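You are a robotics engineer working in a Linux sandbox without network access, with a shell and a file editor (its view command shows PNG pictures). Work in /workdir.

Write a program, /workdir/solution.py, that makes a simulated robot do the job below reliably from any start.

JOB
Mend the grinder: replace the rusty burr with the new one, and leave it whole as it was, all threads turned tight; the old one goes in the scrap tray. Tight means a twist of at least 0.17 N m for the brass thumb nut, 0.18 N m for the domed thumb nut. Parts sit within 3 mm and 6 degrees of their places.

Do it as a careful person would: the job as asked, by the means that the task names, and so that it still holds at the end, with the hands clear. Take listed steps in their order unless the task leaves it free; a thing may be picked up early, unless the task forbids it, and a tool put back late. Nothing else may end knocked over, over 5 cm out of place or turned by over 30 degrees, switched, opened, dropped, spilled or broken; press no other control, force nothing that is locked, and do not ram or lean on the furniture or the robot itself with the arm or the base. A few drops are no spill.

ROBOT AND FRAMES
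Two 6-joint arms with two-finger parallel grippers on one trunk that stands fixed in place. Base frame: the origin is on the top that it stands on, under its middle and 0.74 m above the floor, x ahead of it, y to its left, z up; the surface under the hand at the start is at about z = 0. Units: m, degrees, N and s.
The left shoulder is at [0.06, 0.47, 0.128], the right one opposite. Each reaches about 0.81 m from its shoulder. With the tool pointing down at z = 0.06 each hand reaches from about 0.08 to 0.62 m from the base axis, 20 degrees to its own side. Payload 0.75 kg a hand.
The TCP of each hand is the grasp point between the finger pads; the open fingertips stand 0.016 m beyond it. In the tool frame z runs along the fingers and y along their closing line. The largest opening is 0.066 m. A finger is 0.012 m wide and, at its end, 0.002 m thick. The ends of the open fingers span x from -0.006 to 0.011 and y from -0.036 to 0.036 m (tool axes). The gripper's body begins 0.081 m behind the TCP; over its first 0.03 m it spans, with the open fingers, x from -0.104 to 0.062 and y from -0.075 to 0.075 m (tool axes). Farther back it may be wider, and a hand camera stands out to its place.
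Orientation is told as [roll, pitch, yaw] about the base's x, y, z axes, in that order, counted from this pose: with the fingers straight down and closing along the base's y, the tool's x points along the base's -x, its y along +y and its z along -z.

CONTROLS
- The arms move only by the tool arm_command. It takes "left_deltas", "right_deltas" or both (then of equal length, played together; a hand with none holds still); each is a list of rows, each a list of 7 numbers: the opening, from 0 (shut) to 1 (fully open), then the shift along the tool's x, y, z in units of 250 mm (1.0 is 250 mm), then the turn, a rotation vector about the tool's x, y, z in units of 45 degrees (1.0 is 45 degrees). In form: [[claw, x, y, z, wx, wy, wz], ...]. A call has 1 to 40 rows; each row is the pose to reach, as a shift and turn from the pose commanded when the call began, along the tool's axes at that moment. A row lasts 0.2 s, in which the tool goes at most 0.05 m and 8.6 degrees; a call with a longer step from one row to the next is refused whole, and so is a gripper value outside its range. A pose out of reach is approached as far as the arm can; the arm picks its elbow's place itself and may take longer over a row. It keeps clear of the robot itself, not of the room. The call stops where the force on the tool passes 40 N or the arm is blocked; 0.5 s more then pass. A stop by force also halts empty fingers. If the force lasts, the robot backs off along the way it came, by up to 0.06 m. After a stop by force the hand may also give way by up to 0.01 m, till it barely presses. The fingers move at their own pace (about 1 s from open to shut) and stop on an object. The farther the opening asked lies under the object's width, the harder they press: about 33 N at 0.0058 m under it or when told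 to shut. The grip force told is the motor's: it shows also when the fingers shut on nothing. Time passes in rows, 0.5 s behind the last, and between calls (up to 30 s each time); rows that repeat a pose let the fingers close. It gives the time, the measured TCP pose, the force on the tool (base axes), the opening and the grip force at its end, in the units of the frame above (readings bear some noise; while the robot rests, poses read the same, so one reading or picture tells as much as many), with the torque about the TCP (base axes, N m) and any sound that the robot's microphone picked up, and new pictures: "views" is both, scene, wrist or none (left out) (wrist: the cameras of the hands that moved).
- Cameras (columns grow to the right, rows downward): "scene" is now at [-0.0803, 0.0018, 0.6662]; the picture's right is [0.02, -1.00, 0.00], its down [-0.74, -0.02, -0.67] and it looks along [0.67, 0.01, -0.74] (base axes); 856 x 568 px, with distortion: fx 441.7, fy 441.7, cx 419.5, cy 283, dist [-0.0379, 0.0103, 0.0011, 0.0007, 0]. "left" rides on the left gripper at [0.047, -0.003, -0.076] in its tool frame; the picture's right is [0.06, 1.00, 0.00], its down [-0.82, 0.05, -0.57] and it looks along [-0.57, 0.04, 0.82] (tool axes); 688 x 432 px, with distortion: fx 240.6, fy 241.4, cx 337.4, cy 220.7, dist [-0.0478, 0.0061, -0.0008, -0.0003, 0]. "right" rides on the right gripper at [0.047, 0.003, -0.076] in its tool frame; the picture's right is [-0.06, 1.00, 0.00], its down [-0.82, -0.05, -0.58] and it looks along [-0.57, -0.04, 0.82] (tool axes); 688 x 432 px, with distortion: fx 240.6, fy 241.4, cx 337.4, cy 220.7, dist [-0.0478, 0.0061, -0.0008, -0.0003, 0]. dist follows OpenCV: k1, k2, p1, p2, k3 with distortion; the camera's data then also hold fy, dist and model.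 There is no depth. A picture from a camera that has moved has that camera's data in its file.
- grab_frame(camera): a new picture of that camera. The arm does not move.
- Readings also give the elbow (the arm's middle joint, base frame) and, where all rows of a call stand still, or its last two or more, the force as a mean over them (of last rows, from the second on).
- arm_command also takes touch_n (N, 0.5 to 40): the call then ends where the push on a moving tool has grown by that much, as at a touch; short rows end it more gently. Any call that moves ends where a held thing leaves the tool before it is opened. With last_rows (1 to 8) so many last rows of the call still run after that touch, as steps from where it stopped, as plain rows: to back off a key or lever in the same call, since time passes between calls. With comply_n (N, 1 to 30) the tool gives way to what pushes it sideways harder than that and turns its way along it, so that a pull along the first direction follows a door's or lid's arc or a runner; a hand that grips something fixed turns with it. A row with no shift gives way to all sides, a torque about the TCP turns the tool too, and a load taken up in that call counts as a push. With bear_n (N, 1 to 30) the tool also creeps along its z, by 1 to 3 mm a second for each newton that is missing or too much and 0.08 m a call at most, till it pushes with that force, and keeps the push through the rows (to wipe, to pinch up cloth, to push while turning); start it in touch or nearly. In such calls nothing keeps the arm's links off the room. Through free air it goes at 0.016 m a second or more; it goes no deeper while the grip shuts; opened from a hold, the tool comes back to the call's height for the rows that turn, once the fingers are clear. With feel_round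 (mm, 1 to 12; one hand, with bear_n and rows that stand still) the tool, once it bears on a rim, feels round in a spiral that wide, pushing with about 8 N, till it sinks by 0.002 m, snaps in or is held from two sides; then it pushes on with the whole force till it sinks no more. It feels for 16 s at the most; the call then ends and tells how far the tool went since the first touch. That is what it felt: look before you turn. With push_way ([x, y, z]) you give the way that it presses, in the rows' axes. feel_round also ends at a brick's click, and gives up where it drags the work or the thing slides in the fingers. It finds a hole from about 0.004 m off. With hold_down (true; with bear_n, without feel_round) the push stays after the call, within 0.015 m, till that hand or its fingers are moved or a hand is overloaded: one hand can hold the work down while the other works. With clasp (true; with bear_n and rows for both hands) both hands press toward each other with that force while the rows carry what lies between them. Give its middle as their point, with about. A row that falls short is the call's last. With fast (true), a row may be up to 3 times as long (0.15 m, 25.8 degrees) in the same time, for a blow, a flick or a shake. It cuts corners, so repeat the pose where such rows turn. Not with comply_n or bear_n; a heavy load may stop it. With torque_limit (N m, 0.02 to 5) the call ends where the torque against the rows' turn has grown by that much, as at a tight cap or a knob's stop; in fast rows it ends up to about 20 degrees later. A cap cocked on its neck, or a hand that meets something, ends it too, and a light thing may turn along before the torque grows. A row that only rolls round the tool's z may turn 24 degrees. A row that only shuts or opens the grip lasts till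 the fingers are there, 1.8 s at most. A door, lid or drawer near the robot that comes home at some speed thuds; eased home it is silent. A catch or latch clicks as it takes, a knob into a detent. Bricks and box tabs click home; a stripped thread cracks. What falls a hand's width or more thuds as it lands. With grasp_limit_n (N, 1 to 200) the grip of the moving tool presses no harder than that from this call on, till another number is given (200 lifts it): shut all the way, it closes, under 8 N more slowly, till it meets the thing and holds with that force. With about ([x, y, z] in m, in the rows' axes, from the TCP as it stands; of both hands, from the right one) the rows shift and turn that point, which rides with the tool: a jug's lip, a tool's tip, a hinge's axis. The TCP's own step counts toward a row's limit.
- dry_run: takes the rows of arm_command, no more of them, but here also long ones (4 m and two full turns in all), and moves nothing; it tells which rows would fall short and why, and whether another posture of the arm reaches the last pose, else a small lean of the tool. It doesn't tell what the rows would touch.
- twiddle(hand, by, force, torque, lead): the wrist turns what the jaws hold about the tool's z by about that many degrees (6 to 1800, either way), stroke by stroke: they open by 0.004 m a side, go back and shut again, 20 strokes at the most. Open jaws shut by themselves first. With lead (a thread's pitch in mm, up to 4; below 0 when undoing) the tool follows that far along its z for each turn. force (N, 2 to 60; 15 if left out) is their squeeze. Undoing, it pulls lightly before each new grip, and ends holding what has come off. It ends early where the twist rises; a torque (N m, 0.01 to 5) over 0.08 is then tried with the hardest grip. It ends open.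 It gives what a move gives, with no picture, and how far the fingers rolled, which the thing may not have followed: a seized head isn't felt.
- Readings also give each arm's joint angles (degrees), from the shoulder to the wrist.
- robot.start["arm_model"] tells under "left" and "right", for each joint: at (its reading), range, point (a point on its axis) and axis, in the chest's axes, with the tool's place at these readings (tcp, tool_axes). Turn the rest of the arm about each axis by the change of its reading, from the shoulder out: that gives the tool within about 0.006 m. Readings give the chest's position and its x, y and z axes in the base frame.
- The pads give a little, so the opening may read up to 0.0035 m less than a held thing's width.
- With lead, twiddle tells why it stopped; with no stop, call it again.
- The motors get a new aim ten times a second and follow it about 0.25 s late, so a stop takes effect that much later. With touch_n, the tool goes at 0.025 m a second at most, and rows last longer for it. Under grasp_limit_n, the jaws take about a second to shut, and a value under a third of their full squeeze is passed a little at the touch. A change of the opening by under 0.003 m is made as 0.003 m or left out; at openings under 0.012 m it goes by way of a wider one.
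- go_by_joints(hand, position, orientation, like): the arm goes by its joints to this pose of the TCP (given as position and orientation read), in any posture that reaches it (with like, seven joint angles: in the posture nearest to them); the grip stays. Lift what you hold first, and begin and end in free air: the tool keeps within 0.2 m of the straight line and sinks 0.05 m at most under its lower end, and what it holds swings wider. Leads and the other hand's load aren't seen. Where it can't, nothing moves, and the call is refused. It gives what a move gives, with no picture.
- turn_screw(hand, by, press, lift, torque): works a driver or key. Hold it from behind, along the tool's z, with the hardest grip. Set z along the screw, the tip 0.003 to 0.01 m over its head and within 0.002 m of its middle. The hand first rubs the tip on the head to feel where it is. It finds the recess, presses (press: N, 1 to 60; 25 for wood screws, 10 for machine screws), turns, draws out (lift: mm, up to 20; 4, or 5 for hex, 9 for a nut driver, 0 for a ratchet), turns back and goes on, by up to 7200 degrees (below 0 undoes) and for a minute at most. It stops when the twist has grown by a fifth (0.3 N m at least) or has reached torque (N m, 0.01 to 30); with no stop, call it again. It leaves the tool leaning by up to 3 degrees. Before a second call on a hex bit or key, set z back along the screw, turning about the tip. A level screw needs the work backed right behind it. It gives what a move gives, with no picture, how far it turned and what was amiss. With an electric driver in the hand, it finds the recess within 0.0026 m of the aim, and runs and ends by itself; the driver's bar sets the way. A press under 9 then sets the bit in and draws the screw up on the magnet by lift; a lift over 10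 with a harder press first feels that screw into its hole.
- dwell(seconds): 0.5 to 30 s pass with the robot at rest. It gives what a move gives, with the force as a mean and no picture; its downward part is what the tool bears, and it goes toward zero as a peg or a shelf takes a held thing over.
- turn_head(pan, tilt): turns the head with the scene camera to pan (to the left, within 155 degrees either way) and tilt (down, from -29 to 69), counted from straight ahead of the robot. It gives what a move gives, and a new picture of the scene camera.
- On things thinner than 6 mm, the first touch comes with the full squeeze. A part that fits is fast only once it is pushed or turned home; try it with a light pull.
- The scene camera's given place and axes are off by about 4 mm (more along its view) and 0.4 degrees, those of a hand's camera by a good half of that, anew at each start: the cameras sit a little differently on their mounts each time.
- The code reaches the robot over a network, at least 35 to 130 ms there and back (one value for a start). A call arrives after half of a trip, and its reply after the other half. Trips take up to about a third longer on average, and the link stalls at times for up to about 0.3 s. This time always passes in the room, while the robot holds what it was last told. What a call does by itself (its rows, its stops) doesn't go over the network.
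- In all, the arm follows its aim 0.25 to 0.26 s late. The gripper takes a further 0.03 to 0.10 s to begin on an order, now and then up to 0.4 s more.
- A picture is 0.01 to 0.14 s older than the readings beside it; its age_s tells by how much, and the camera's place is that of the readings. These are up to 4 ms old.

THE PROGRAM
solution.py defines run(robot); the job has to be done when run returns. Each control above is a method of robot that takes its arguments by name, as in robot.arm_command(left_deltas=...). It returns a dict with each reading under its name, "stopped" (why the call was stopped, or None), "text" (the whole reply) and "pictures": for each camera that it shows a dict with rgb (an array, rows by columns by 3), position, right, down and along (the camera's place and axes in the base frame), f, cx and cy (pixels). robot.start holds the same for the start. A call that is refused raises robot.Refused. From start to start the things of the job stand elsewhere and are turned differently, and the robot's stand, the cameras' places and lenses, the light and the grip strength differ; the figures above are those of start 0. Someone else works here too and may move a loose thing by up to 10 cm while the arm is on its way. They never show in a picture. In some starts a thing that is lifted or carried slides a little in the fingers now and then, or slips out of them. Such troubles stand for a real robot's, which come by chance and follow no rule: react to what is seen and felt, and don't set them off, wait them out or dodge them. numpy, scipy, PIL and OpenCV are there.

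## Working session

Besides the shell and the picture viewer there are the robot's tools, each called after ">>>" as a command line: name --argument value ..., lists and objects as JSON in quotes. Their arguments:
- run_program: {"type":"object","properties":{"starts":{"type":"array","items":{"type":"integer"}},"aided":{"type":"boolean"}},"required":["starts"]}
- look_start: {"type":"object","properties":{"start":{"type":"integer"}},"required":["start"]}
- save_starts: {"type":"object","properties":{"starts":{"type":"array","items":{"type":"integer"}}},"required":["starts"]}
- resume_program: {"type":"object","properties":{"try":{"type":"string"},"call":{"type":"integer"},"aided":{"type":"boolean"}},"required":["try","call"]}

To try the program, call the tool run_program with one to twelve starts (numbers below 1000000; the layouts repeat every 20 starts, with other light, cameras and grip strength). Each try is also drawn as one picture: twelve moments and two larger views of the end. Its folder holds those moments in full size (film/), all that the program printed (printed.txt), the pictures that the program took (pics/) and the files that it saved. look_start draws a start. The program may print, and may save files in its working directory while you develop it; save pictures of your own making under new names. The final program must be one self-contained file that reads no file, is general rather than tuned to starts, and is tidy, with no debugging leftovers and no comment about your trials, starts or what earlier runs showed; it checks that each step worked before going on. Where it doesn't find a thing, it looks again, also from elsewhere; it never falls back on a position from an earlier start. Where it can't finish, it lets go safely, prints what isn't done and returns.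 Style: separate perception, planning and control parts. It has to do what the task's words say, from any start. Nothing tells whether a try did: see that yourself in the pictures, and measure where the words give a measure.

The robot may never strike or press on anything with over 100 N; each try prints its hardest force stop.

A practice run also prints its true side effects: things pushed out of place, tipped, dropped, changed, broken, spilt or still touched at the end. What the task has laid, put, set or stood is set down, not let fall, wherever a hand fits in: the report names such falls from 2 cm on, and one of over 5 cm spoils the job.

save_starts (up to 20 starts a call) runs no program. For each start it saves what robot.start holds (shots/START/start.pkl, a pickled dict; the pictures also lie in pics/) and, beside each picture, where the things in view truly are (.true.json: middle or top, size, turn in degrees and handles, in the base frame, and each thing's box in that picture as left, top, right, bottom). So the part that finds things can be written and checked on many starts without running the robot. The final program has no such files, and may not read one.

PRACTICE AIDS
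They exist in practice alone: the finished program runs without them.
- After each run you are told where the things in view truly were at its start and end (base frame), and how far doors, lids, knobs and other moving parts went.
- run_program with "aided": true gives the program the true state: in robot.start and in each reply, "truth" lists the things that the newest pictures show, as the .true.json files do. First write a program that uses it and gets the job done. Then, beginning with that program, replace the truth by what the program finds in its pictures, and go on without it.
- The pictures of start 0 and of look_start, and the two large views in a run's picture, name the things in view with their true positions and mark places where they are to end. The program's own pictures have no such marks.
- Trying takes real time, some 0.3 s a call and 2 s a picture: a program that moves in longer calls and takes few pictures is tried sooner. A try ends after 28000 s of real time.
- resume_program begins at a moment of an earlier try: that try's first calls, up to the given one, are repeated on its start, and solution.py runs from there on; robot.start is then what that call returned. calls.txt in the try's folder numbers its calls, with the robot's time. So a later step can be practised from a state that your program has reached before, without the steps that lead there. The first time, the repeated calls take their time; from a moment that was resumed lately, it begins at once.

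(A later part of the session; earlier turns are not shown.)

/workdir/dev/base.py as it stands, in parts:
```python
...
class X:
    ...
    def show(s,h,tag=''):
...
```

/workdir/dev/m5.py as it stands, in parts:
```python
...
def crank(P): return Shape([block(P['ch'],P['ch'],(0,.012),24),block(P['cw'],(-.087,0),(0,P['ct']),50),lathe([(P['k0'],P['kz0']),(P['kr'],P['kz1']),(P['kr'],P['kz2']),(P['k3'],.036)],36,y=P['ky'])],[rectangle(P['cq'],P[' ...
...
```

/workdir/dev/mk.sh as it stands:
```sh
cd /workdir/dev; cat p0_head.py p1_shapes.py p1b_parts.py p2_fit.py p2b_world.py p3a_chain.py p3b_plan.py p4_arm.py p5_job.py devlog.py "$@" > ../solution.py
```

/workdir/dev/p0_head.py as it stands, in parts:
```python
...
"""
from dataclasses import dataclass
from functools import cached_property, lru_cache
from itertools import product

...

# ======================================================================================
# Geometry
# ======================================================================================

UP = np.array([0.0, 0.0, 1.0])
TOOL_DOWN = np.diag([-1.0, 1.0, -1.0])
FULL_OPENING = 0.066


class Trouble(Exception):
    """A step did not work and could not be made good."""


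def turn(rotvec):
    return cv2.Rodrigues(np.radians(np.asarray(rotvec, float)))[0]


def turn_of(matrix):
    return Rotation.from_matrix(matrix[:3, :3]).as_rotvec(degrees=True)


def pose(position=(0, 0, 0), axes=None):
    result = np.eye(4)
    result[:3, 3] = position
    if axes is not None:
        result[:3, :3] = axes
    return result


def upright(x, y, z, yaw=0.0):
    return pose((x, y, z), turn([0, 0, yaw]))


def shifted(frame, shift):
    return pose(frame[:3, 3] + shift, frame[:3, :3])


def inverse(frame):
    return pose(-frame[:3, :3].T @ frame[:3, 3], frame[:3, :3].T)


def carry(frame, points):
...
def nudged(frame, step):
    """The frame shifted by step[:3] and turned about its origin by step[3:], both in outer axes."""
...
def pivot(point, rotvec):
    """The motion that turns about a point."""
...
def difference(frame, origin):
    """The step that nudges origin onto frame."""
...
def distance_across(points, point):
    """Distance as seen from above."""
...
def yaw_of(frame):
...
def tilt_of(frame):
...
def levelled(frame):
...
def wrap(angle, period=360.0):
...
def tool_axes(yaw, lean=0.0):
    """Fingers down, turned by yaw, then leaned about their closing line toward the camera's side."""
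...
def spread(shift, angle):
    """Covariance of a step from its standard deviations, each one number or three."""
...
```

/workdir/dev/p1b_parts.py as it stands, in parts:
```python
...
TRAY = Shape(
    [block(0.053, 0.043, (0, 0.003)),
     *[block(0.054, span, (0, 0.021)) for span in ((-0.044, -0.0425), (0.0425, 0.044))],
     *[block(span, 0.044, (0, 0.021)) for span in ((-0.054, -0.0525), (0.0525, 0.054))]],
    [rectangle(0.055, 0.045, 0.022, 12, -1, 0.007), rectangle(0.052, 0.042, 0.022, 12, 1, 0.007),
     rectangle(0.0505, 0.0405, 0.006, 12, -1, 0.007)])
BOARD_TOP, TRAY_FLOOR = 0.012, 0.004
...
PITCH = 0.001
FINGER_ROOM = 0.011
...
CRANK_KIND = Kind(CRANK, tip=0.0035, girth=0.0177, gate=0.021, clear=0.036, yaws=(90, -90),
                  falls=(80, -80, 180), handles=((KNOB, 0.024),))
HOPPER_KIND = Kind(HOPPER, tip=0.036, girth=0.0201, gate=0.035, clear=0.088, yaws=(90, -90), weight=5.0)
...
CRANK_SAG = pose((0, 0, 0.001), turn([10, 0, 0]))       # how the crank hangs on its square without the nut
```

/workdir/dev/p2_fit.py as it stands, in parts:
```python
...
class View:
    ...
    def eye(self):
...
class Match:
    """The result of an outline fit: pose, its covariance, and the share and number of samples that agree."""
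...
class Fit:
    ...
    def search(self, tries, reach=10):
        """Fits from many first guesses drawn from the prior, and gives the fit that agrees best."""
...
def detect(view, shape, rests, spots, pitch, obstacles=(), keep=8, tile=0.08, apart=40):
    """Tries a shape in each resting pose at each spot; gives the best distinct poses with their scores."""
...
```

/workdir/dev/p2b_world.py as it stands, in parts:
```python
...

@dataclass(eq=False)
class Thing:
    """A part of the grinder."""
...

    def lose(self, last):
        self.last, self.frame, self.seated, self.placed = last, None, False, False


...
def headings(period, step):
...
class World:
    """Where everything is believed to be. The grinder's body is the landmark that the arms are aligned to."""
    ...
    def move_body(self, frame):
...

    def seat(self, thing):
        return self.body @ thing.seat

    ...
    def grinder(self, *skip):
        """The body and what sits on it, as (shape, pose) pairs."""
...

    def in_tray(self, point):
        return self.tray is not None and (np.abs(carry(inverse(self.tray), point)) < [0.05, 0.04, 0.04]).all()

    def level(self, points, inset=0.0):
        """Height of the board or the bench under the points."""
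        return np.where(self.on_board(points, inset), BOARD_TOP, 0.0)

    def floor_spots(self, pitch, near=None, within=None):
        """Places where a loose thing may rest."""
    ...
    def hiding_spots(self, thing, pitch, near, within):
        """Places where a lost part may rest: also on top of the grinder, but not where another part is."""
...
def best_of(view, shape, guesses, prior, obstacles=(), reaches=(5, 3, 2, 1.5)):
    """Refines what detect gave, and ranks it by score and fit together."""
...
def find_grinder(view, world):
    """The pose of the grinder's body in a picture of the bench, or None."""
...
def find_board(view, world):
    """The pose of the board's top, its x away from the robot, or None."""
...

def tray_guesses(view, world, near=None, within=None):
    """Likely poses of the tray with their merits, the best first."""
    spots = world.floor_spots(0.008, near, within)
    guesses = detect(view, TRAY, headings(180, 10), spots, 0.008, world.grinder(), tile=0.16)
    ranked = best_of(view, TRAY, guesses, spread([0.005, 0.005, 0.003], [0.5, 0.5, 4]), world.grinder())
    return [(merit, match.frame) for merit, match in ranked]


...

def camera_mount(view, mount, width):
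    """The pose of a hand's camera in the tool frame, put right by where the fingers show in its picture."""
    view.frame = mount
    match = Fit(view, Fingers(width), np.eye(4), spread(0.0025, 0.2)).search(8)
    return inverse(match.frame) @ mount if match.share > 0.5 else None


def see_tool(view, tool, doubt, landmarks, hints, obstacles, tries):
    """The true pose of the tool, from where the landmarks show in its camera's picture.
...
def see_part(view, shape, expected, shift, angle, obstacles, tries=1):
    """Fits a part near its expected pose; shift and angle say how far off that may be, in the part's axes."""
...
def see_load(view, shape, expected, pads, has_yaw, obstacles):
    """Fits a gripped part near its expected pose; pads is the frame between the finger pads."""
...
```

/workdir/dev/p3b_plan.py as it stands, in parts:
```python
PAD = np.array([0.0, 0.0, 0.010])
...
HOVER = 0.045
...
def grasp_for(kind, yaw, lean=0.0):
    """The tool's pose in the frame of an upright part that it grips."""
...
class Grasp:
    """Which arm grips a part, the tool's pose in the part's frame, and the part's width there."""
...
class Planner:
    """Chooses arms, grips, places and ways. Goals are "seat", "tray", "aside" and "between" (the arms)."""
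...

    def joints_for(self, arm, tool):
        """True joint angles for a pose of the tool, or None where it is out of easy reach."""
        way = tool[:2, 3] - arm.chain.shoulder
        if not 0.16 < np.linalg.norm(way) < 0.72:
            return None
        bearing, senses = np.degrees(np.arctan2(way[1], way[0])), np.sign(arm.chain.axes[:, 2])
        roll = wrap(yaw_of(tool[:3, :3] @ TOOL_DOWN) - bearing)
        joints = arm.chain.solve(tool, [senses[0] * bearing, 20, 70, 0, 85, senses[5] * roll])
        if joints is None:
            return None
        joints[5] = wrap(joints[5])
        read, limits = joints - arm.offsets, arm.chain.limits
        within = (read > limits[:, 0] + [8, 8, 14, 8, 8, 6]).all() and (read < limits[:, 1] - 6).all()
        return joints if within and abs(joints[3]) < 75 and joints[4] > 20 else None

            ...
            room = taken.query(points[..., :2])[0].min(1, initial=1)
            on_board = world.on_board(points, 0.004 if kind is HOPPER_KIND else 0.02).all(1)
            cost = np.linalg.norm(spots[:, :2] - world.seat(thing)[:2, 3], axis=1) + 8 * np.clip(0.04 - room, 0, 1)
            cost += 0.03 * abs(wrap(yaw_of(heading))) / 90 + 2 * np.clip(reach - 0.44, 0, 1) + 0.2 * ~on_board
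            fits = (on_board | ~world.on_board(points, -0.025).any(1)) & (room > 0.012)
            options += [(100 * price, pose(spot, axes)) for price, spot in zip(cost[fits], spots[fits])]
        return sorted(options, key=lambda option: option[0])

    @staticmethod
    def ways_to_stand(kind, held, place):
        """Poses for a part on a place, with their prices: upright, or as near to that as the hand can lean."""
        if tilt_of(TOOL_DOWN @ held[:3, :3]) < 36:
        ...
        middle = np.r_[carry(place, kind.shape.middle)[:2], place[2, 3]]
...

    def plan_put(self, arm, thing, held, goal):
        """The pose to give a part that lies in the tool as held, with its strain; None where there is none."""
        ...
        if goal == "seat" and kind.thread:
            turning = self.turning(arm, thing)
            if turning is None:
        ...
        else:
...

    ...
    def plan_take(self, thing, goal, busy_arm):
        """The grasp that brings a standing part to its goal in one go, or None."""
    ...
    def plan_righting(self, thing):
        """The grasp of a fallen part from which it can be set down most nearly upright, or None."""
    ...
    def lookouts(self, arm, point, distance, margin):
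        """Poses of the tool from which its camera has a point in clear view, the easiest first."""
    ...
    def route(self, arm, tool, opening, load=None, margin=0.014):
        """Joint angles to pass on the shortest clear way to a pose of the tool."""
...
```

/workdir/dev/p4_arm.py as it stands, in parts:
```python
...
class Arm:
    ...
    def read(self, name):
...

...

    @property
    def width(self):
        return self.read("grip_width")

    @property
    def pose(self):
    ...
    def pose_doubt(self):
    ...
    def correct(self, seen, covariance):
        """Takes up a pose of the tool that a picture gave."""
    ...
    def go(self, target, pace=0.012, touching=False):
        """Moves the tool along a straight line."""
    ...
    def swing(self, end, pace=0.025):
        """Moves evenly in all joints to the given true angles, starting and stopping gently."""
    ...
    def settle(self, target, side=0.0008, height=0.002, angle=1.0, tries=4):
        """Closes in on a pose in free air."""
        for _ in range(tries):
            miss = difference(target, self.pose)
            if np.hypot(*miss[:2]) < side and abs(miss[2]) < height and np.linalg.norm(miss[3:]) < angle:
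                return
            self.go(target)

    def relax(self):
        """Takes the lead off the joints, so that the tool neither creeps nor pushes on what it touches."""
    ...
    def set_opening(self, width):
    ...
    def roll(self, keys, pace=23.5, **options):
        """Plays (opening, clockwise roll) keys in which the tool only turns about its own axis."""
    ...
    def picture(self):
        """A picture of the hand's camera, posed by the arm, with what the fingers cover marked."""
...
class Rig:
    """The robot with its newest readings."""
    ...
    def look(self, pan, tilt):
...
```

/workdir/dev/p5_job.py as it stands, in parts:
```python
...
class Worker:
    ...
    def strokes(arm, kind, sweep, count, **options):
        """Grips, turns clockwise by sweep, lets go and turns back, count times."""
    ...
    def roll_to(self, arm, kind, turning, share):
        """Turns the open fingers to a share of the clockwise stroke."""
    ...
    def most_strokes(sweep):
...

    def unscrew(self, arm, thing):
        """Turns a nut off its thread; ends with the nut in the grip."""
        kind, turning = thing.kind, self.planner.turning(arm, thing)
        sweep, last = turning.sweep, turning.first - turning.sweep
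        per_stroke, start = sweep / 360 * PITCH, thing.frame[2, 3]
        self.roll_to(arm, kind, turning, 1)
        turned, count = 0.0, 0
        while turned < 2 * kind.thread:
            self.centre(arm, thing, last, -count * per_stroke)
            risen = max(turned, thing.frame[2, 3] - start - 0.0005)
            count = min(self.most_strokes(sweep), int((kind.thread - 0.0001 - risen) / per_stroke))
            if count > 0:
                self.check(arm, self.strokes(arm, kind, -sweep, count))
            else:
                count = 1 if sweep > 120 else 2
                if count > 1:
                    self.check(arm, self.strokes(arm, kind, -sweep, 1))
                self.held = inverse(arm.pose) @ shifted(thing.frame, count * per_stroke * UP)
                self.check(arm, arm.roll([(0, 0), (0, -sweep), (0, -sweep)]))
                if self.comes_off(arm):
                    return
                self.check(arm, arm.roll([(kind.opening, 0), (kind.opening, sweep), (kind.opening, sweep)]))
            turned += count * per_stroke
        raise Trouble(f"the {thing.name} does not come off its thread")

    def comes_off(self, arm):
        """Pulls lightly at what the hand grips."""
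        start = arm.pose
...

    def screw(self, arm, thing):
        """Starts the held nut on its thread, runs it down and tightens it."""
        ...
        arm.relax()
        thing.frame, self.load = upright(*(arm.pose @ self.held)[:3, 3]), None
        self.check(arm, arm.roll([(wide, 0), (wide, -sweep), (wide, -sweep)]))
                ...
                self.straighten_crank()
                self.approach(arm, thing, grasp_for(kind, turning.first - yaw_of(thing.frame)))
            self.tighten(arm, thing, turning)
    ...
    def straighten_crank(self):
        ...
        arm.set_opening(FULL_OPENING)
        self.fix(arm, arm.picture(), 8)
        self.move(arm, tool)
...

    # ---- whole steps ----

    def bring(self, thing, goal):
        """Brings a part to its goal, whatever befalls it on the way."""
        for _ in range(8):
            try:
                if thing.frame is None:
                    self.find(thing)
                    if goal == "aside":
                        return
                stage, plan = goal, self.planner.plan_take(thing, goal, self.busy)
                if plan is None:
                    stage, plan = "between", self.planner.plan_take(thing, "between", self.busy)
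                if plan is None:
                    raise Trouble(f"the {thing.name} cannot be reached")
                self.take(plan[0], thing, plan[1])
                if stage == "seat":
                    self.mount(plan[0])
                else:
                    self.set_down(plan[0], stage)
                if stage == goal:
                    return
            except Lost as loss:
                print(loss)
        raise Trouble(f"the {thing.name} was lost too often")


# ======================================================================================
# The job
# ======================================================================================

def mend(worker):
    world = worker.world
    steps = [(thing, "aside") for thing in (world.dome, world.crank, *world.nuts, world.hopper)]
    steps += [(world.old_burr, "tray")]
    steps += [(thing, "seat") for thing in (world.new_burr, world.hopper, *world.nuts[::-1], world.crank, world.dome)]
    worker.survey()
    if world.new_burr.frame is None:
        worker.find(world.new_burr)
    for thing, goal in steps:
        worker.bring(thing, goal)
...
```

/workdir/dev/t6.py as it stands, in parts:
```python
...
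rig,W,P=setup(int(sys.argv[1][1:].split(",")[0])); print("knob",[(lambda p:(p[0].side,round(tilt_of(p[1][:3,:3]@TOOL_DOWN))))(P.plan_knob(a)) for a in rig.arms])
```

```bash
cd /workdir/dev; cat ../runs/016_*/trace.txt | grep -E " sight .* True" | python3 -c "
import sys,re,collections,numpy as np
D=collections.defaultdict(list)
for l in sys.stdin:
    m=re.search(r'sight (.*) True ([\d.]+)/(\d+)#\d+ \[([-\d.]+)',l)
    if m: D[(m[1].replace('front ','').replace('rear ',''),abs(float(m[4]))<20)].append(float(m[2]))
for k,v in sorted(D.items()): print(k,len(v),np.percentile(v,[0,5,25,50]).round(2))
"
python3 - <<'E'
s=open('p5_job.py').read()
def part(a,b): return s[s.index(a):s.index(b)]
new='''# ======================================================================================
# Control: skills
# ======================================================================================

class Worker:
    """Finds, takes, carries, fits and turns parts, and checks each step."""

    TIGHT = 0.29        # twist, beyond that of free turning, to which nuts are tightened

    def __init__(self, robot):
        self.rig = Rig(robot)
        self.arms = self.rig.arms
        self.world = World([arm.chain.shoulder for arm in self.arms])
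        self.planner = Planner(self.world, self.arms)
        self.busy = None        # the arm that is away from its rest
        self.load = None        # the thing in its hand,
        self.held = None        # that thing's pose in the tool frame, and
        self.girth = 0.0        # its width between the pads

    # ---- moving about ----

    @staticmethod
    def rest_pose(arm):
        return pose((*(arm.chain.shoulder + [0.2, 0]), 0.29), tool_axes(0))

    def travel(self, arm, tool, margin=0.014):
        """Takes a hand to a pose by a clear way, after sending the other one to its rest."""
        if self.busy is not arm:
            self.rest()
        self.busy = arm
        load = (self.load.kind.shape, self.held) if self.load else None
        for joints in self.planner.route(arm, tool, max(arm.opening, arm.width), load, margin):
            self.check(arm, arm.swing(joints, 0.025 if load else 0.032))

    def rest(self):
        if self.busy is not None:
            self.travel(self.busy, self.rest_pose(self.busy))
            self.busy = self.busy if self.load else None

    def move(self, arm, tool, pace=0.012):
        self.check(arm, arm.go(tool, pace))

    def feel(self, arm, tool, touching=True):
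        """A short move in which the load may meet something; tells whether that stopped the arm."""
        stopped = arm.go(tool, touching=touching)
        self.check_grip(arm, stopped)
        return bool(stopped)

    def check_grip(self, arm, stopped=None):
        if self.load and (abs(arm.width - self.girth) > 0.006 or "left the tool" in (stopped or "")):
            thing, self.load = self.load, None
            thing.lose(arm.pose @ self.held)
            raise Lost(f"the {thing.name} slipped out of the hand")

    def check(self, arm, stopped=None):
        """Raises if the load has left the hand or the move was cut short."""
        self.check_grip(arm, stopped)
        if stopped:
            raise Trouble(f"the {arm.side} arm {stopped}")

    # ---- looking ----

    def clear_view(self):
        for arm in self.arms:
            self.check(arm, arm.swing(self.planner.joints_for(arm, self.rest_pose(arm))))

    def survey(self):
        """Finds the grinder and what stands round it, and aligns both arms to the grinder."""
        world = self.world
        for view in self.bench_views():
            if world.take_in(view):
                break
        else:
            raise Trouble("the grinder was not found on its board")
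        for arm in reversed(self.arms):
            self.align(arm)

    def bench_views(self, count=6):
        for pan, tilt in ((0, 56), (-24, 58), (24, 58), (0, 68), (-48, 54), (48, 54))[:count]:
            self.rest()
            yield self.rig.look(pan, tilt)

    def close_views(self, point, distance, count=1):
        """Pictures of a point from the hands' cameras, each from another side."""
        taken = []
        for arm in sorted(self.arms, key=lambda arm: distance_across(point, arm.chain.shoulder)):
            for tool in self.planner.lookouts(arm, point, distance, 0.02) if len(taken) < count else []:
                if len(taken) < count and all(np.linalg.norm(difference(tool, other)[3:]) > 70 for other in taken):
                    taken.append(tool)
                    self.travel(arm, tool)
                    arm.set_opening(FULL_OPENING)
                    view = arm.picture()
                    if point[2] > RAISED and not self.fix(arm, view, 4):
                        raise Trouble("the grinder is not where it was")
                    yield view

    def align(self, arm):
        """Learns where an arm's camera sits and what its joints are off by."""
        target = carry(self.world.body, [0, 0, 0.11])
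        arm.doubt = arm.doubt + np.eye(6)
        for tool in self.planner.lookouts(arm, target, 0.23, 0.045)[:5]:
            self.travel(arm, tool, 0.045)
            arm.set_opening(FULL_OPENING)
            view = arm.picture()
            view.covered[:] = False
            mount = camera_mount(view, arm.mount, arm.width)
            if mount is not None:
                arm.mount = mount
                if self.fix(arm, arm.picture(), 50, 0.5):
                    return
        raise Trouble(f"the {arm.side} hand's camera does not find the grinder")

    def fix(self, arm, view, tries=1, least=0.45):
        """Puts an arm's pose right by the grinder in its picture; tells whether that worked."""
        world = self.world
        unsure = [thing for thing in world.things if thing.seated and thing is not world.hopper]
        hints = [(thing.kind.shape, thing.frame) for thing in unsure if thing.kind.thread]
        others = [(thing.kind.shape, thing.frame) for thing in unsure if not thing.kind.thread]
        if self.load:
            others.append((self.load.kind.shape, arm.pose @ self.held))
        for count in sorted({tries, max(tries, 12)}):
            match = see_tool(view, arm.pose, arm.pose_doubt(), world.grinder(*unsure), hints, others, count)
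            if match.share > (least if count >= 12 else 0.6) and match.count > 25:
                arm.correct(match.frame, match.covariance)
                view.frame = arm.pose @ arm.mount
                return True
        return False

    def sight(self, arm, thing, wide=False):
        """Takes a picture of a resting part and puts its place right; tells whether it was there."""
        view, kind, solids = arm.picture(), thing.kind, self.world.solids(thing)
        pinned = thing.raised and self.fix(arm, view, 4 if wide else 1) and thing.seated
        tilt = 0.7 + 0.25 * min(tilt_of(thing.frame), 12)
        angle = [2, 1, 5] if kind is CRANK_KIND and not thing.fallen else leeway(kind, tilt, 3)
        searches = [([0.005, 0.005, 0.003] if wide else 0.002, 0.55 if pinned else 0.4)]
        for shift, least in [([0.0008, 0.0008, 0.002], 0.36)] * bool(pinned) + searches:
            match = see_part(view, kind.shape, thing.frame, shift, angle, solids, 10 if wide else 1)
            if match.share > least and match.count >= 12:
                thing.frame = match.frame
                return True
        return pinned and not kind.thread

    def sight_load(self, arm, view):
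        """Puts right where the load lies in the hand: it may have slid, or swung about the closing line."""
        kind = self.load.kind
        expected, pads = arm.pose @ self.held, arm.pose @ pose(PAD)
        guesses = [(1 - 15 * abs(slide), shifted(expected, -slide * UP)) for slide in (0, -0.004, 0.004, 0.008, 0.012)]
        guesses += [(0.9, pivot(pads[:3, 3], swing * pads[:3, 1]) @ expected) for swing in (-12, -6, 6, 12)]
        best, merit = None, 0.3
        for trust, guess in guesses:
            match = see_load(view, kind.shape, guess, pads, bool(kind.yaws), self.world.grinder())
            if trust * match.share > merit:
                best, merit = match, trust * match.share
        if best is not None:
            self.held = inverse(arm.pose) @ best.frame
        return best is not None

    # ---- searching ----

    def search_views(self, last):
        """Pictures, each with the middle and the radius of what to search in it, beginning at a last known pose."""
        points = carry(self.world.body, [(x, y, 0) for x, y in (
            (0.16, 0), (0.12, 0.2), (-0.08, 0.2), (-0.17, 0), (-0.08, -0.2), (0.12, -0.2), (0.02, -0.42), (0.02, 0.4))])
        for point in [] if last is None else [np.r_[last[:2, 3], BOARD_TOP]]:
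            yield from ((view, point, 0.2) for view in self.close_views(point, 0.27))
        yield from ((view, self.world.body[:3, 3], 1.0) for view in self.bench_views(3))
        for point in [*points, carry(self.world.body, [0, 0, 0.09])]:
            yield from ((view, point, 0.17) for view in self.close_views(point, 0.24, 3 if point[2] > RAISED else 1))

    def find(self, thing):
        """Looks for a part on its seat, round where it was lost, and all over the bench; tells whether it is found."""
        world, middle = self.world, thing.kind.shape.middle
        if thing.last is not None and distance_across(thing.last[:3, 3], world.seat(thing)[:3, 3]) < 0.03:
            for view in self.close_views(carry(world.seat(thing), middle), 0.18, 2):
                thing.frame = find_on_seat(view, world, thing)
                if thing.frame is not None:
                    thing.seated = True
                    return True
        checked = []
        for view, near, within in self.search_views(thing.last):
            for merit, match in part_guesses(view, world, thing, near, within)[:2]:
                point = carry(match.frame, middle)
                if merit > 0.7 and all(np.linalg.norm(point - other) > 0.02 for other in checked):
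                    checked.append(point)
                    for close in self.close_views(point, 0.14 + thing.kind.shape.radius, 2):
                        thing.frame = recognise(close, world, thing, point)
                        if thing.frame is not None:
                            return True
        return False

    def find_tray(self, views):
        self.world.tray = next((frame for frame in (find_tray(view, self.world) for view in views) if frame is not None), None)
        return self.world.tray is not None

    def find_all(self):
        """Finds whatever is lost, except what has fallen into the hopper while that is still on."""
        world = self.world
        if world.tray is None and not self.find_tray(view for view, _, _ in self.search_views(None)):
            raise Impasse("the scrap tray was not found")
        for thing in world.things:
            if thing.frame is None and not (thing.buried and world.hopper.seated):
                thing.buried = not self.find(thing)
                if thing.buried and not world.may_hide(thing):
                    raise Impasse(f"the {thing.name} was not found")
                if thing is world.old_burr:
                    thing.placed = world.in_tray(thing)

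    # ---- taking ----

    def approach(self, thing, grasp):
        """Brings the open fingers round a part, steering by the hand's camera."""
        arm = grasp.arm
        if self.busy is not arm:
            self.rest()
        arm.set_opening(grasp.girth + FINGER_ROOM)
        hover = min(thing.kind.clear, 0.06) if thing.seated else HOVER
        self.travel(arm, shifted(grasp.tool(thing), hover * UP))
        for height in (0.022, 0.0):
            self.insist(arm, thing, wide=height > 0)
            tool = grasp.tool(thing)
            arm.settle(shifted(tool, (arm.pose[2, 3] - tool[2, 3]) * UP), side=0.0025, angle=2)
            self.move(arm, shifted(tool, (height + 0.002) * UP), 0.008)
        self.sight(arm, thing)
        self.check(arm, arm.settle(grasp.tool(thing), side=0.001, height=0.0013))
        arm.relax()

    def insist(self, arm, thing, wide=False):
        """Sights a part, a second time if need be, or else gives it up as lost."""
        if not self.sight(arm, thing, wide) and not self.sight(arm, thing, wide=True):
            thing.lose(thing.frame)
            raise Lost(f"the {thing.name} is not where it should be")

    def take(self, thing, grasp):
        """Grips a part, undoing it if it is a nut on its thread, and lifts it clear."""
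        arm, kind, world = grasp.arm, thing.kind, self.world
        self.approach(thing, grasp)
        clear = world.seat(thing)[2, 3] + kind.clear if thing.seated else thing.frame[2, 3] + 0.022
        thing.placed = False
        if thing is world.dome and thing.seated:
            world.crank.frame = world.seat(world.crank) @ CRANK_SAG
        if thing.seated and kind.thread:
            self.unscrew(arm, thing)
        else:
            arm.set_opening(0.0)
            self.held = inverse(arm.pose) @ thing.frame
            if thing.seated and not any(self.comes_off(arm, 0.004, limit + kind.weight) for limit in (13, 20)):
                raise Trouble(f"the {thing.name} is stuck")
        self.load, self.girth, thing.frame, thing.seated = thing, grasp.girth, None, False
        self.check(arm)
        self.lift(arm, clear)
        self.sight_load(arm, arm.picture())
        self.lift(arm, clear)

    def comes_off(self, arm, step, limit):
        """Pulls at what the hand grips, step by step up to a limit of force; tells whether it rose."""
        start = arm.pose
        for aim in step * np.arange(1, 6):
            stopped = arm.go(shifted(start, aim * UP), touching=True)
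            rise = arm.pose[2, 3] - start[2, 3]
            if stopped or arm.read("wrist_force")[2] < -limit and rise < aim - 0.0008:
                break
            if rise > 0.004:
                return True
        arm.relax()
        return False

    def lift(self, arm, z):
        """Raises the load straight up till its underside is at z."""
        line = arm.pose
        for _ in range(8):
            rise = z - (arm.pose @ self.held)[2, 3]
            if rise < 0.003:
                return
            self.move(arm, pose((*line[:2, 3], arm.pose[2, 3] + min(rise, 0.03)), line[:3, :3]), 0.008)
            if arm.read("wrist_force")[2] < -14 - self.load.kind.weight:
                arm.relax()
                self.wiggle(arm)
        raise Trouble(f"the {self.load.name} does not come free")

    # ---- putting ----

    def tool_for(self, frame, height=0.0):
        """The pose of the tool that holds the load at a height over a pose."""
        return shifted(frame, height * UP) @ inverse(self.held)

    def height_over(self, arm, frame):
        return (arm.pose @ self.held)[2, 3] - frame[2, 3]

    def lower(self, arm, frame, gate=None):
        """Lowers the load toward a pose till it bears on something."""
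        aim, idle = self.height_over(arm, frame), 0
        while aim > -0.022 and idle < 4:
            before = self.height_over(arm, frame)
            wary = before < 0.016 or gate is not None and -0.024 < before - gate < 0.012
            step = 0.0025 if wary else 0.006
            touching = before < (gate or 0.004) + step
            aim = (min(aim, before) if touching else before) - step
            stopped = self.feel(arm, self.tool_for(frame, aim), touching)
            progress = (before - self.height_over(arm, frame)) / step
            idle = idle + 1 if progress < 0.25 else 0
            if stopped or arm.read("wrist_force")[2] + self.load.kind.weight > (7 if progress < 0.5 else 14):
                return

    def wiggle(self, arm):
        """Rocks the load a little to all sides; tells whether it sank."""
        centre = arm.pose
        for radius in (0.001, 0.002):
            for angle in np.radians(np.arange(0, 360, 90) + 45000 * radius):
                step = np.r_[radius * np.cos(angle), radius * np.sin(angle), -0.003, 0, 0, 2 * np.cos(angle)]
                self.feel(arm, nudged(centre, step))
                if arm.pose[2, 3] < centre[2, 3] - 0.0018:
                    return True
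        return False

    def release(self, arm, frame, seated=False):
        """Lets go of the load, which is then taken to be in that pose, and draws the hand up."""
        arm.relax()
        self.load.frame, self.load.seated, self.load = frame, seated, None
        arm.set_opening(self.girth + FINGER_ROOM)
        self.move(arm, shifted(arm.pose, 0.035 * UP))

    def hover(self, arm, goal, height=HOVER):
        """Carries the load to a height over its goal; gives the pose that it is to take there."""
        put = self.planner.plan_put(arm, self.load, self.held, goal)
        if put is None:
            raise Trouble(f"there is no way to put the {self.load.name} down")
        self.travel(arm, self.tool_for(put[1], height))
        return put[1]

    def set_down(self, arm, goal):
        """Stands the load on the board or in the tray."""
        thing, world = self.load, self.world
        frame = self.hover(arm, goal)
        view = arm.picture()
        self.sight_load(arm, view)
        if goal == "tray":
            if not self.find_tray(chain([view], self.bench_views())):
                raise Lost("the scrap tray is not where it was")
            frame = self.hover(arm, goal)
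        self.lower(arm, frame)
        height = self.height_over(arm, frame)
        if height > 0.013:
            world.shunned.append((thing.kind.shape, frame))
            raise Trouble(f"something is in the way of the {thing.name}")
        self.release(arm, upright(*(arm.pose @ self.held)[:2, 3], height + carry(frame, thing.kind.shape.corners)[:, 2].min(),
                                  yaw_of(arm.pose @ self.held)))
        self.insist(arm, thing, wide=True)
        thing.placed = goal == "tray" and world.in_tray(thing)

    def line_up(self, arm, frame, height, wide=False):
        """Holds the load over a pose on the grinder, by pictures that show both."""
        for attempt in range(4):
            view = arm.picture()
            seen = self.fix(arm, view, 4 if wide and attempt == 0 else 1) & self.sight_load(arm, view)
            tool = self.tool_for(frame, height)
            miss = difference(tool, arm.pose)
            if seen and np.hypot(*miss[:2]) < 0.001 and abs(miss[2]) < 0.004:
                return
            self.check(arm, arm.settle(tool, height=0.003))
        if not seen:
            raise Trouble(f"the {self.load.name} is not seen over its seat")

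    def mount(self, arm):
        """Puts the load on its seat, and tightens it if it is a nut."""
        thing, kind = self.load, self.load.kind
        frame = self.hover(arm, "seat", kind.clear)
        self.line_up(arm, frame, kind.clear - 0.003, wide=True)
        if kind.clear - kind.gate > 0.02:
            self.move(arm, self.tool_for(frame, kind.gate + 0.018), 0.008)
            self.line_up(arm, frame, kind.gate + 0.012)
        self.sink(arm, frame)
        if kind.thread:
            self.screw(arm, thing)
        else:
            self.release(arm, frame @ CRANK_SAG if kind is CRANK_KIND else frame, seated=True)
        self.inspect(arm, thing)

    def sink(self, arm, frame):
        """Lowers the load along its shaft or stud; where it catches, eases it up and lines it up anew."""
        kind = self.load.kind
        for attempt in range(6):
            self.lower(arm, frame, kind.gate)
            view = arm.picture()
            self.fix(arm, view)
            self.sight_load(arm, view)
            height = self.height_over(arm, frame)
            if height < ((kind.thread + kind.gate) / 2 if kind.thread else 0.0035):
                return
            if attempt % 2 == 0 or not self.wiggle(arm):
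                arm.relax()
                self.lift(arm, frame[2, 3] + height + 0.007)
                self.line_up(arm, frame, height + 0.005)
        raise Trouble(f"the {self.load.name} does not go onto its seat")

    def inspect(self, arm, thing):
        """Checks that a part sits on its seat, if need be from farther off."""
        seat = self.world.seat(thing)
        views = self.close_views(carry(seat, thing.kind.shape.middle), 0.18, 2)
        frames = chain([thing.frame] if self.sight(arm, thing) else [], (find_on_seat(view, self.world, thing) for view in views))
        for frame in frames:
            if frame is not None:
                thing.frame, thing.placed = frame, np.linalg.norm(difference(frame, seat)[:3]) < 0.0028
                if thing.placed:
                    return
        raise Trouble(f"the {thing.name} does not sit right")

    # ---- threads ----

    def centre(self, arm, thing, yaw, drop=0.0):
        """Looks at a nut between the open fingers and centres them on it; gives its height over its seat."""
        thing.frame = shifted(thing.frame, -drop * UP)
        self.insist(arm, thing)
        self.check(arm, arm.settle(upright(*thing.frame[:3, 3]) @ grasp_for(thing.kind, yaw), side=0.001))
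        arm.relax()
        return thing.frame[2, 3] - self.world.seat(thing)[2, 3]

'''+part('    @staticmethod\n    def strokes','    def unscrew')+'''    def unscrew(self, arm, thing):
        """Turns a nut off its thread, pulling at it after each of the last strokes; ends with it in the grip."""
        kind, turning = thing.kind, self.turning(arm, thing)
        sweep, per_stroke = turning.sweep, turning.sweep / 360 * PITCH
        self.roll_to(arm, kind, turning, 1)
        turned, count = 0.0, 0
        while turned < 2 * kind.thread:
            height = max(turned, self.centre(arm, thing, turning.first - sweep, -count * per_stroke))
            count = min(self.most_strokes(sweep), int((kind.thread - 0.0005 - height) / per_stroke))
            if count > 0:
                self.check(arm, self.strokes(arm, kind, -sweep, count))
            else:
                count, self.held = 1, inverse(arm.pose) @ shifted(thing.frame, per_stroke * UP)
                self.check(arm, arm.roll([(0, 0), (0, -sweep), (0, -sweep)]))
                if self.comes_off(arm, 0.0018, 8):
                    return
                self.check(arm, arm.roll([(kind.opening, 0), (kind.opening, sweep), (kind.opening, sweep)]))
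            turned += count * per_stroke
        raise Trouble(f"the {thing.name} does not come off its thread")

    def turning(self, arm, thing):
        turning = self.planner.turning(arm, thing)
        if turning is None:
            raise Trouble(f"there is no room to turn the {thing.name}")
        return turning

'''+part('    def screw(','    # ---- whole steps ----').replace('self.planner.turning(arm, thing)','self.turning(arm, thing)').replace(
'thing.frame, self.load = upright(*(arm.pose @ self.held)[:3, 3]), None','thing.frame, thing.seated, self.load = upright(*(arm.pose @ self.held)[:3, 3]), True, None').replace(
'self.approach(arm, thing, grasp_for(kind, turning.first - yaw_of(thing.frame)))','self.approach(thing, Grasp(arm, grasp_for(kind, turning.first - yaw_of(thing.frame)), kind.girth))').replace('self.fix(arm, arm.picture(), 8)','self.fix(arm, arm.picture(), 4)')+'''    # ---- whole steps ----

    def bring(self, thing, goal):
        """Brings a part to its goal, or first stands it up or puts it where the other arm reaches it."""
        if thing.fallen:
            goal, grasp = "aside", self.planner.plan_righting(thing)
        else:
            grasp = self.planner.plan_take(thing, goal, self.busy)
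            if grasp is None:
                goal, grasp = "between", self.planner.plan_take(thing, "between", self.busy)
        if grasp is None:
            raise Trouble(f"the {thing.name} cannot be reached")
        self.take(thing, grasp)
        if goal == "seat":
            self.mount(grasp.arm)
        else:
            self.set_down(grasp.arm, goal)

    def put_away(self, arm):
        """Sets the load aside or, where that cannot be done, lowers it onto whatever is under it."""
        thing, seat = self.load, self.world.seat(self.load)
        position = (arm.pose @ self.held)[:3, 3]
        try:
            threaded = distance_across(position, seat[:3, 3]) < 0.01
            self.lift(arm, seat[2, 3] + thing.kind.clear if threaded else position[2] + 0.015)
            self.set_down(arm, "aside")
        except Trouble:
            if self.load:
                self.lower(arm, shifted(arm.pose @ self.held, -(arm.pose @ self.held)[2, 3] * UP))
                thing.lose(arm.pose @ self.held)
                self.release(arm, None)

    def withdraw(self):
        """Empties the working hand and draws it up."""
        arm = self.busy
        if self.load:
            self.put_away(arm)
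        elif arm is not None:
            arm.relax()
            if arm.opening == 0:
                arm.set_opening(min(max(arm.width, 0.01) + FINGER_ROOM, FULL_OPENING))
            with suppress(Trouble):
                self.move(arm, shifted(arm.pose, 0.03 * UP))


# ======================================================================================
# The job
# ======================================================================================

MOST_STEPS, MOST_SETBACKS = 48, 14


def mend(worker):
    """Works step by step from what is known to be where, and takes up the work again after a setback."""
    setbacks, upset, unsure = 0, False, True
    worker.clear_view()
    for _ in range(MOST_STEPS):
        try:
            if upset:
                worker.withdraw()
            if unsure:
                worker.survey()
            upset = unsure = False
            worker.find_all()
            step = worker.planner.next_step()
            if step is None:
                return
            worker.bring(*step)
        except Trouble as trouble:
            print(f"Setback: {trouble}")
            setbacks, upset, unsure = setbacks + 1, True, unsure or not isinstance(trouble, Lost)
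            if setbacks > MOST_SETBACKS:
                break
    raise Impasse("too much went wrong")


def run(robot):
    worker = Worker(robot)
    try:
        mend(worker)
        print("The grinder has its new burr and is whole again; the rusty burr is in the scrap tray.")
    except Exception as error:
        undone = ", ".join(thing.name for thing in worker.world.things if not thing.placed)
        print(f"Not finished: {error}. Not in place: {undone}.")
        with suppress(Trouble):
            worker.withdraw()
    with suppress(Trouble):
        worker.rest()


'''
open('p5_job.py','w').write(new)
def sub(f,a,b):
    s=open(f).read(); assert s.count(a)==1,(f,a,s.count(a)); open(f,'w').write(s.replace(a,b))
def cut(f,a,b,new):
    s=open(f).read(); i=s.index(a); j=s.index(b,i); open(f,'w').write(s[:i]+new+s[j:])
f='p0_head.py'
sub(f,'from itertools import product','from itertools import chain, product')
sub(f,'from dataclasses','from contextlib import suppress\nfrom dataclasses')
sub(f,'''    """A step did not work and could not be made good."""
''','''    """A step did not work; it may be tried again after a fresh look."""


class Lost(Trouble):
    """A thing is not where it should be: in the hand, or at its last known place."""


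class Impasse(Exception):
    """The job cannot be finished."""
''')
f='p4_arm.py'
sub(f,'''        """Closes in on a pose in free air."""
        for _ in range(tries):
            miss = difference(target, self.pose)
            if np.hypot(*miss[:2]) < side and abs(miss[2]) < height and np.linalg.norm(miss[3:]) < angle:
                return
            self.go(target)
''','''        """Closes in on a pose in free air; gives why it stopped, if it did."""
        stopped = None
        for _ in range(tries):
            miss = difference(target, self.pose)
            if stopped or np.hypot(*miss[:2]) < side and abs(miss[2]) < height and np.linalg.norm(miss[3:]) < angle:
                break
            stopped = self.go(target)
        return stopped
''')
f='p3b_plan.py'
sub(f,'''    def joints_for(''','''    def next_step(self):
        """The part to move next and its goal, or None when the job is done."""
        world = self.world
        strays = [thing for thing in world.things if thing.frame is not None and thing.raised and not thing.seated]
        stripping = not world.old_burr.placed or any(thing.buried for thing in world.things)
        steps = [(thing, "aside") for thing in strays + [thing for thing in world.stack if thing.seated and stripping]]
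        steps += [(thing, "tray" if thing is world.old_burr else "seat")
                  for thing in (world.old_burr, world.new_burr, *reversed(world.stack)) if not thing.placed]
        return steps[0] if steps else None

    def joints_for(''')
f='p2b_world.py'
sub(f,'''    def lose(self, last):''','''    @property
    def raised(self):
        return self.frame[2, 3] > RAISED

    def lose(self, last):''')
sub(f,'''@dataclass(eq=False)
class Thing:''','''RAISED = 0.07      # what rests higher than this is on the grinder


@dataclass(eq=False)
class Thing:''')
cut(f,'    def in_tray(','    def level(','''    def in_tray(self, thing):
        middle = carry(inverse(self.tray) @ thing.frame, thing.kind.shape.middle)
        return bool((np.abs(middle) < [0.045, 0.035, 0.035]).all())

    def may_hide(self, thing):
        """Whether a part that is nowhere to be seen may have fallen into the hopper."""
        return self.hopper.seated and thing.last is not None and distance_across(thing.last[:3, 3], self.body[:3, 3]) < 0.09

''')
sub(f,'''    def seat(self, thing):''','''    def take_in(self, view):
        """Learns from a picture of the bench where the grinder and its board are; tells whether both were seen."""
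        body = find_grinder(view, self)
        if body is None:
            return False
        if self.board is not None:
            body = upright(*body[:3, 3], yaw_of(self.body) + wrap(yaw_of(body) - yaw_of(self.body), 90))
        self.move_body(body)
        board = find_board(view, self)
        if board is None:
            return self.board is not None
        self.board, self.tray = board, find_tray(view, self, board)
        if self.new_burr.frame is None and self.new_burr.last is None:
            guesses = part_guesses(view, self, self.new_burr, body[:3, 3], 1.0)
            self.new_burr.frame = next((match.frame for merit, match in guesses if merit > 0.75), None)
        return True

    def seat(self, thing):'''.replace('self.board, self.tray = board, find_tray(view, self, board)','self.board = board\n        self.tray = find_tray(view, self)'))
cut(f,'def tray_guesses(','def camera_mount','''def tray_guesses(view, world):
    """Likely poses of the tray with their merits, the best first."""
    spots = world.floor_spots(0.008, view.eye, 1.3 * view.eye[2])
    guesses = detect(view, TRAY, headings(180, 10), spots, 0.008, world.grinder(), tile=view.eye[2] / 4)
    return best_of(view, TRAY, guesses, spread([0.005, 0.005, 0.003], [0.5, 0.5, 4]), world.grinder(), (7, 5, 3, 2, 1.5))


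def find_tray(view, world):
    return next((levelled(match.frame) for merit, match in tray_guesses(view, world) if merit > 0.7), None)


def leeway(kind, tilt, spin):
    """Angles by which a part may be turned about its own axes; a round part's spin does not show."""
    return [tilt, tilt, spin if kind.yaws else 0.01]


def part_guesses(view, world, thing, near, within, apart=360):
    """Fits of a loose part, in any way that it can lie, with their merits, the best first."""
    kind, solids = thing.kind, world.solids(thing)
    pitch, rests = 0.007 if kind.yaws else 0.004, kind.rests
    if kind is HOPPER_KIND:
        rests = [rest for rest in rests if abs(wrap(yaw_of(rest) - yaw_of(thing.last))) < 90]
    spots, ranked = world.hiding_spots(thing, pitch, near, within), []
    for score, frame in detect(view, kind.shape, rests, spots, pitch, solids, apart=apart):
        flat = tilt_of(frame) < 1 and frame[2, 3] < RAISED
        match = see_part(view, kind.shape, frame, 0.003, leeway(kind, 0.7 if flat else 7, 7), solids)
        ranked.append((score + 0.5 * match.share, match))
    return sorted(ranked, key=lambda pair: -pair[0])


def recognise(view, world, thing, point):
    """The pose of a part that a close picture shows near a point, or None."""
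    best = max((match for _, match in part_guesses(view, world, thing, point, 0.035, 25)), key=Match.worth, default=None)
    return best.frame if best is not None and best.share > 0.5 and best.count > 20 else None


def find_on_seat(view, world, thing):
    """The pose of a part that a close picture shows anywhere along its shaft or stud, or None."""
    kind, seat = thing.kind, world.seat(thing)
    best = max((see_part(view, kind.shape, shifted(seat, height * UP), [0.001, 0.001, 0.002],
                         leeway(kind, 1 if kind.thread else 5, 5), world.solids(thing), 3)
                for height in np.arange(0, kind.gate + 0.004, 0.004)), key=Match.worth)
    return best.frame if best.share > 0.45 and best.count > 20 else None


''')
E
python3 -c "import dv; print('ok')"; cat t5.py t6.py
```

```text
('brass nut', False) 36 [0.4  0.78 0.81 0.83]
('brass nut', True) 300 [0.64 0.71 0.76 0.81]
('crank', False) 18 [0.73 0.73 0.77 0.81]
('crank', True) 33 [0.6  0.63 0.69 0.72]
('domed nut', False) 19 [0.72 0.72 0.78 0.82]
('domed nut', True) 155 [0.74 0.79 0.84 0.86]
('hopper', False) 24 [0.47 0.51 0.59 0.64]
('hopper', True) 23 [0.5  0.52 0.6  0.7 ]
('new burr', False) 15 [0.61 0.62 0.7  0.72]
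('new burr', True) 5 [0.75 0.76 0.79 0.8 ]
('rusty burr', False) 5 [0.62 0.62 0.62 0.63]
('rusty burr', True) 15 [0.67 0.67 0.7  0.73]
ok
from dv import *
import json,time
class Fake: pass
def setup(n):
    Fake.start=s=pickle.load(open('/workdir/shots/%d/start.pkl'%n,'rb')); rig=Rig(Fake); T={t['name']:t for t in json.load(open('/workdir/shots/%d/pics/000_scene.true.json'%n))['things']}
    W=World([a.chain.shoulder for a in rig.arms]); g=T['coffee grinder']['centre']; W.move_body(upright(g[0],g[1],.012)); W.board=upright(g[0]+.06,g[1],.012); W.tray=upright(*T['scrap tray']['centre'][:2],0,90)
    W.new_burr.frame=upright(*T['burr']['centre'][:2],.012)
    return rig,W,Planner(W,rig.arms)
if __name__=='__main__':
    rig,W,P=setup(17); th=W.dome
    a,g=P.plan_take(th,'aside',None); print(a.side)
    j=P.joints_for(a,shifted(th.frame@g,th.kind.clear*UP)); th.frame=None; th.seated=False; st,F=P.plan_put(a,th,inverse(g),'aside'); a.joints=j
    print(st,F[:3,3]); cloud=W.cloud()
    tool=F@g; low=P.joints_for(a,tool); print(low, P.gap(a,low,.037,cloud), P.gap(a,low,.057,cloud[cloud[:,2]>tool[2,3]-.005]))
    e=P.joints_for(a,shifted(tool,.025*UP))
    for s in np.linspace(0,1,11):
        q=j+s*(e-j); print(q.round(),mm(a.chain.tool_at(q)[:3,3]),P.gap(a,q,.026,cloud,(th.kind.shape,inverse(g))))
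from t5 import *
import cProfile
def go(n,dx=0):
    rig,W,P=setup(n); busy=None; print("start",n,[len(P.lookouts(a,carry(W.body,[0,0,.11]),.23,.045)) for a in rig.arms])
    for th,goal in [(t,'aside') for t in W.things[:5]]+[(W.old_burr,'tray')]+[(t,'seat') for t in (W.new_burr,W.hopper,*W.nuts[::-1],W.crank,W.dome)]:
        t0=time.time(); p=P.plan_take(th,goal,busy)
        if p is None: print('  ',th.name,goal,'NONE'); th.frame=None; th.seated=False; continue
        a,g=p
        if busy is not a:
            if busy: busy.joints=P.route(busy,Worker.rest_pose(busy),.04)[-1]
            a.joints=P.joints_for(a,Worker.rest_pose(a))
        busy=a; tn=P.turning(a,th) if th.kind.thread else None; lift=th.kind.clear if th.seated else HOVER
        t1=time.time(); r0=P.route(a,shifted(th.frame@g,min(lift,.06)*UP),th.kind.opening)
        j=P.joints_for(a,shifted(th.frame@g,(lift if th.seated else .022)*UP)); th.frame=None; th.seated=False; st,F=P.plan_put(a,th,inverse(g),goal); a.joints=j
        t2=time.time(); r=P.route(a,shifted(F@g,(th.kind.clear if goal=='seat' else .025)*UP),th.kind.girth,(th.kind.shape,inverse(g)))
        th.frame=F; th.seated=goal=='seat'; a.joints=P.joints_for(a,shifted(F@g,(.022 if th.kind.thread and th.seated else .035)*UP))
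        z=lambda r:[round(a.chain.tool_at(x)[2,3]*1e3) for x in r]
        print('  ',th.name,goal,a.side,'lean %.0f'%tilt_of(g[:3,:3]@TOOL_DOWN),'el %.0f ro %.0f -> %.0f %.0f'%(j[2],j[5],r[-1][2],r[-1][5]),np.round(F[:2,3]*1e3),round(yaw_of(F)),'str %.0f'%st,tn and tn.sweep,z(r0),z(r),'%.0f %.0f %.0fs'%(t1-t0,t2-t1,time.time()-t2))
for n in eval(sys.argv[1]): go(n)
rig,W,P=setup(int(sys.argv[1][1:].split(",")[0])); print("knob",[(lambda p:(p[0].side,round(tilt_of(p[1][:3,:3]@TOOL_DOWN))))(P.plan_knob(a)) for a in rig.arms])
```

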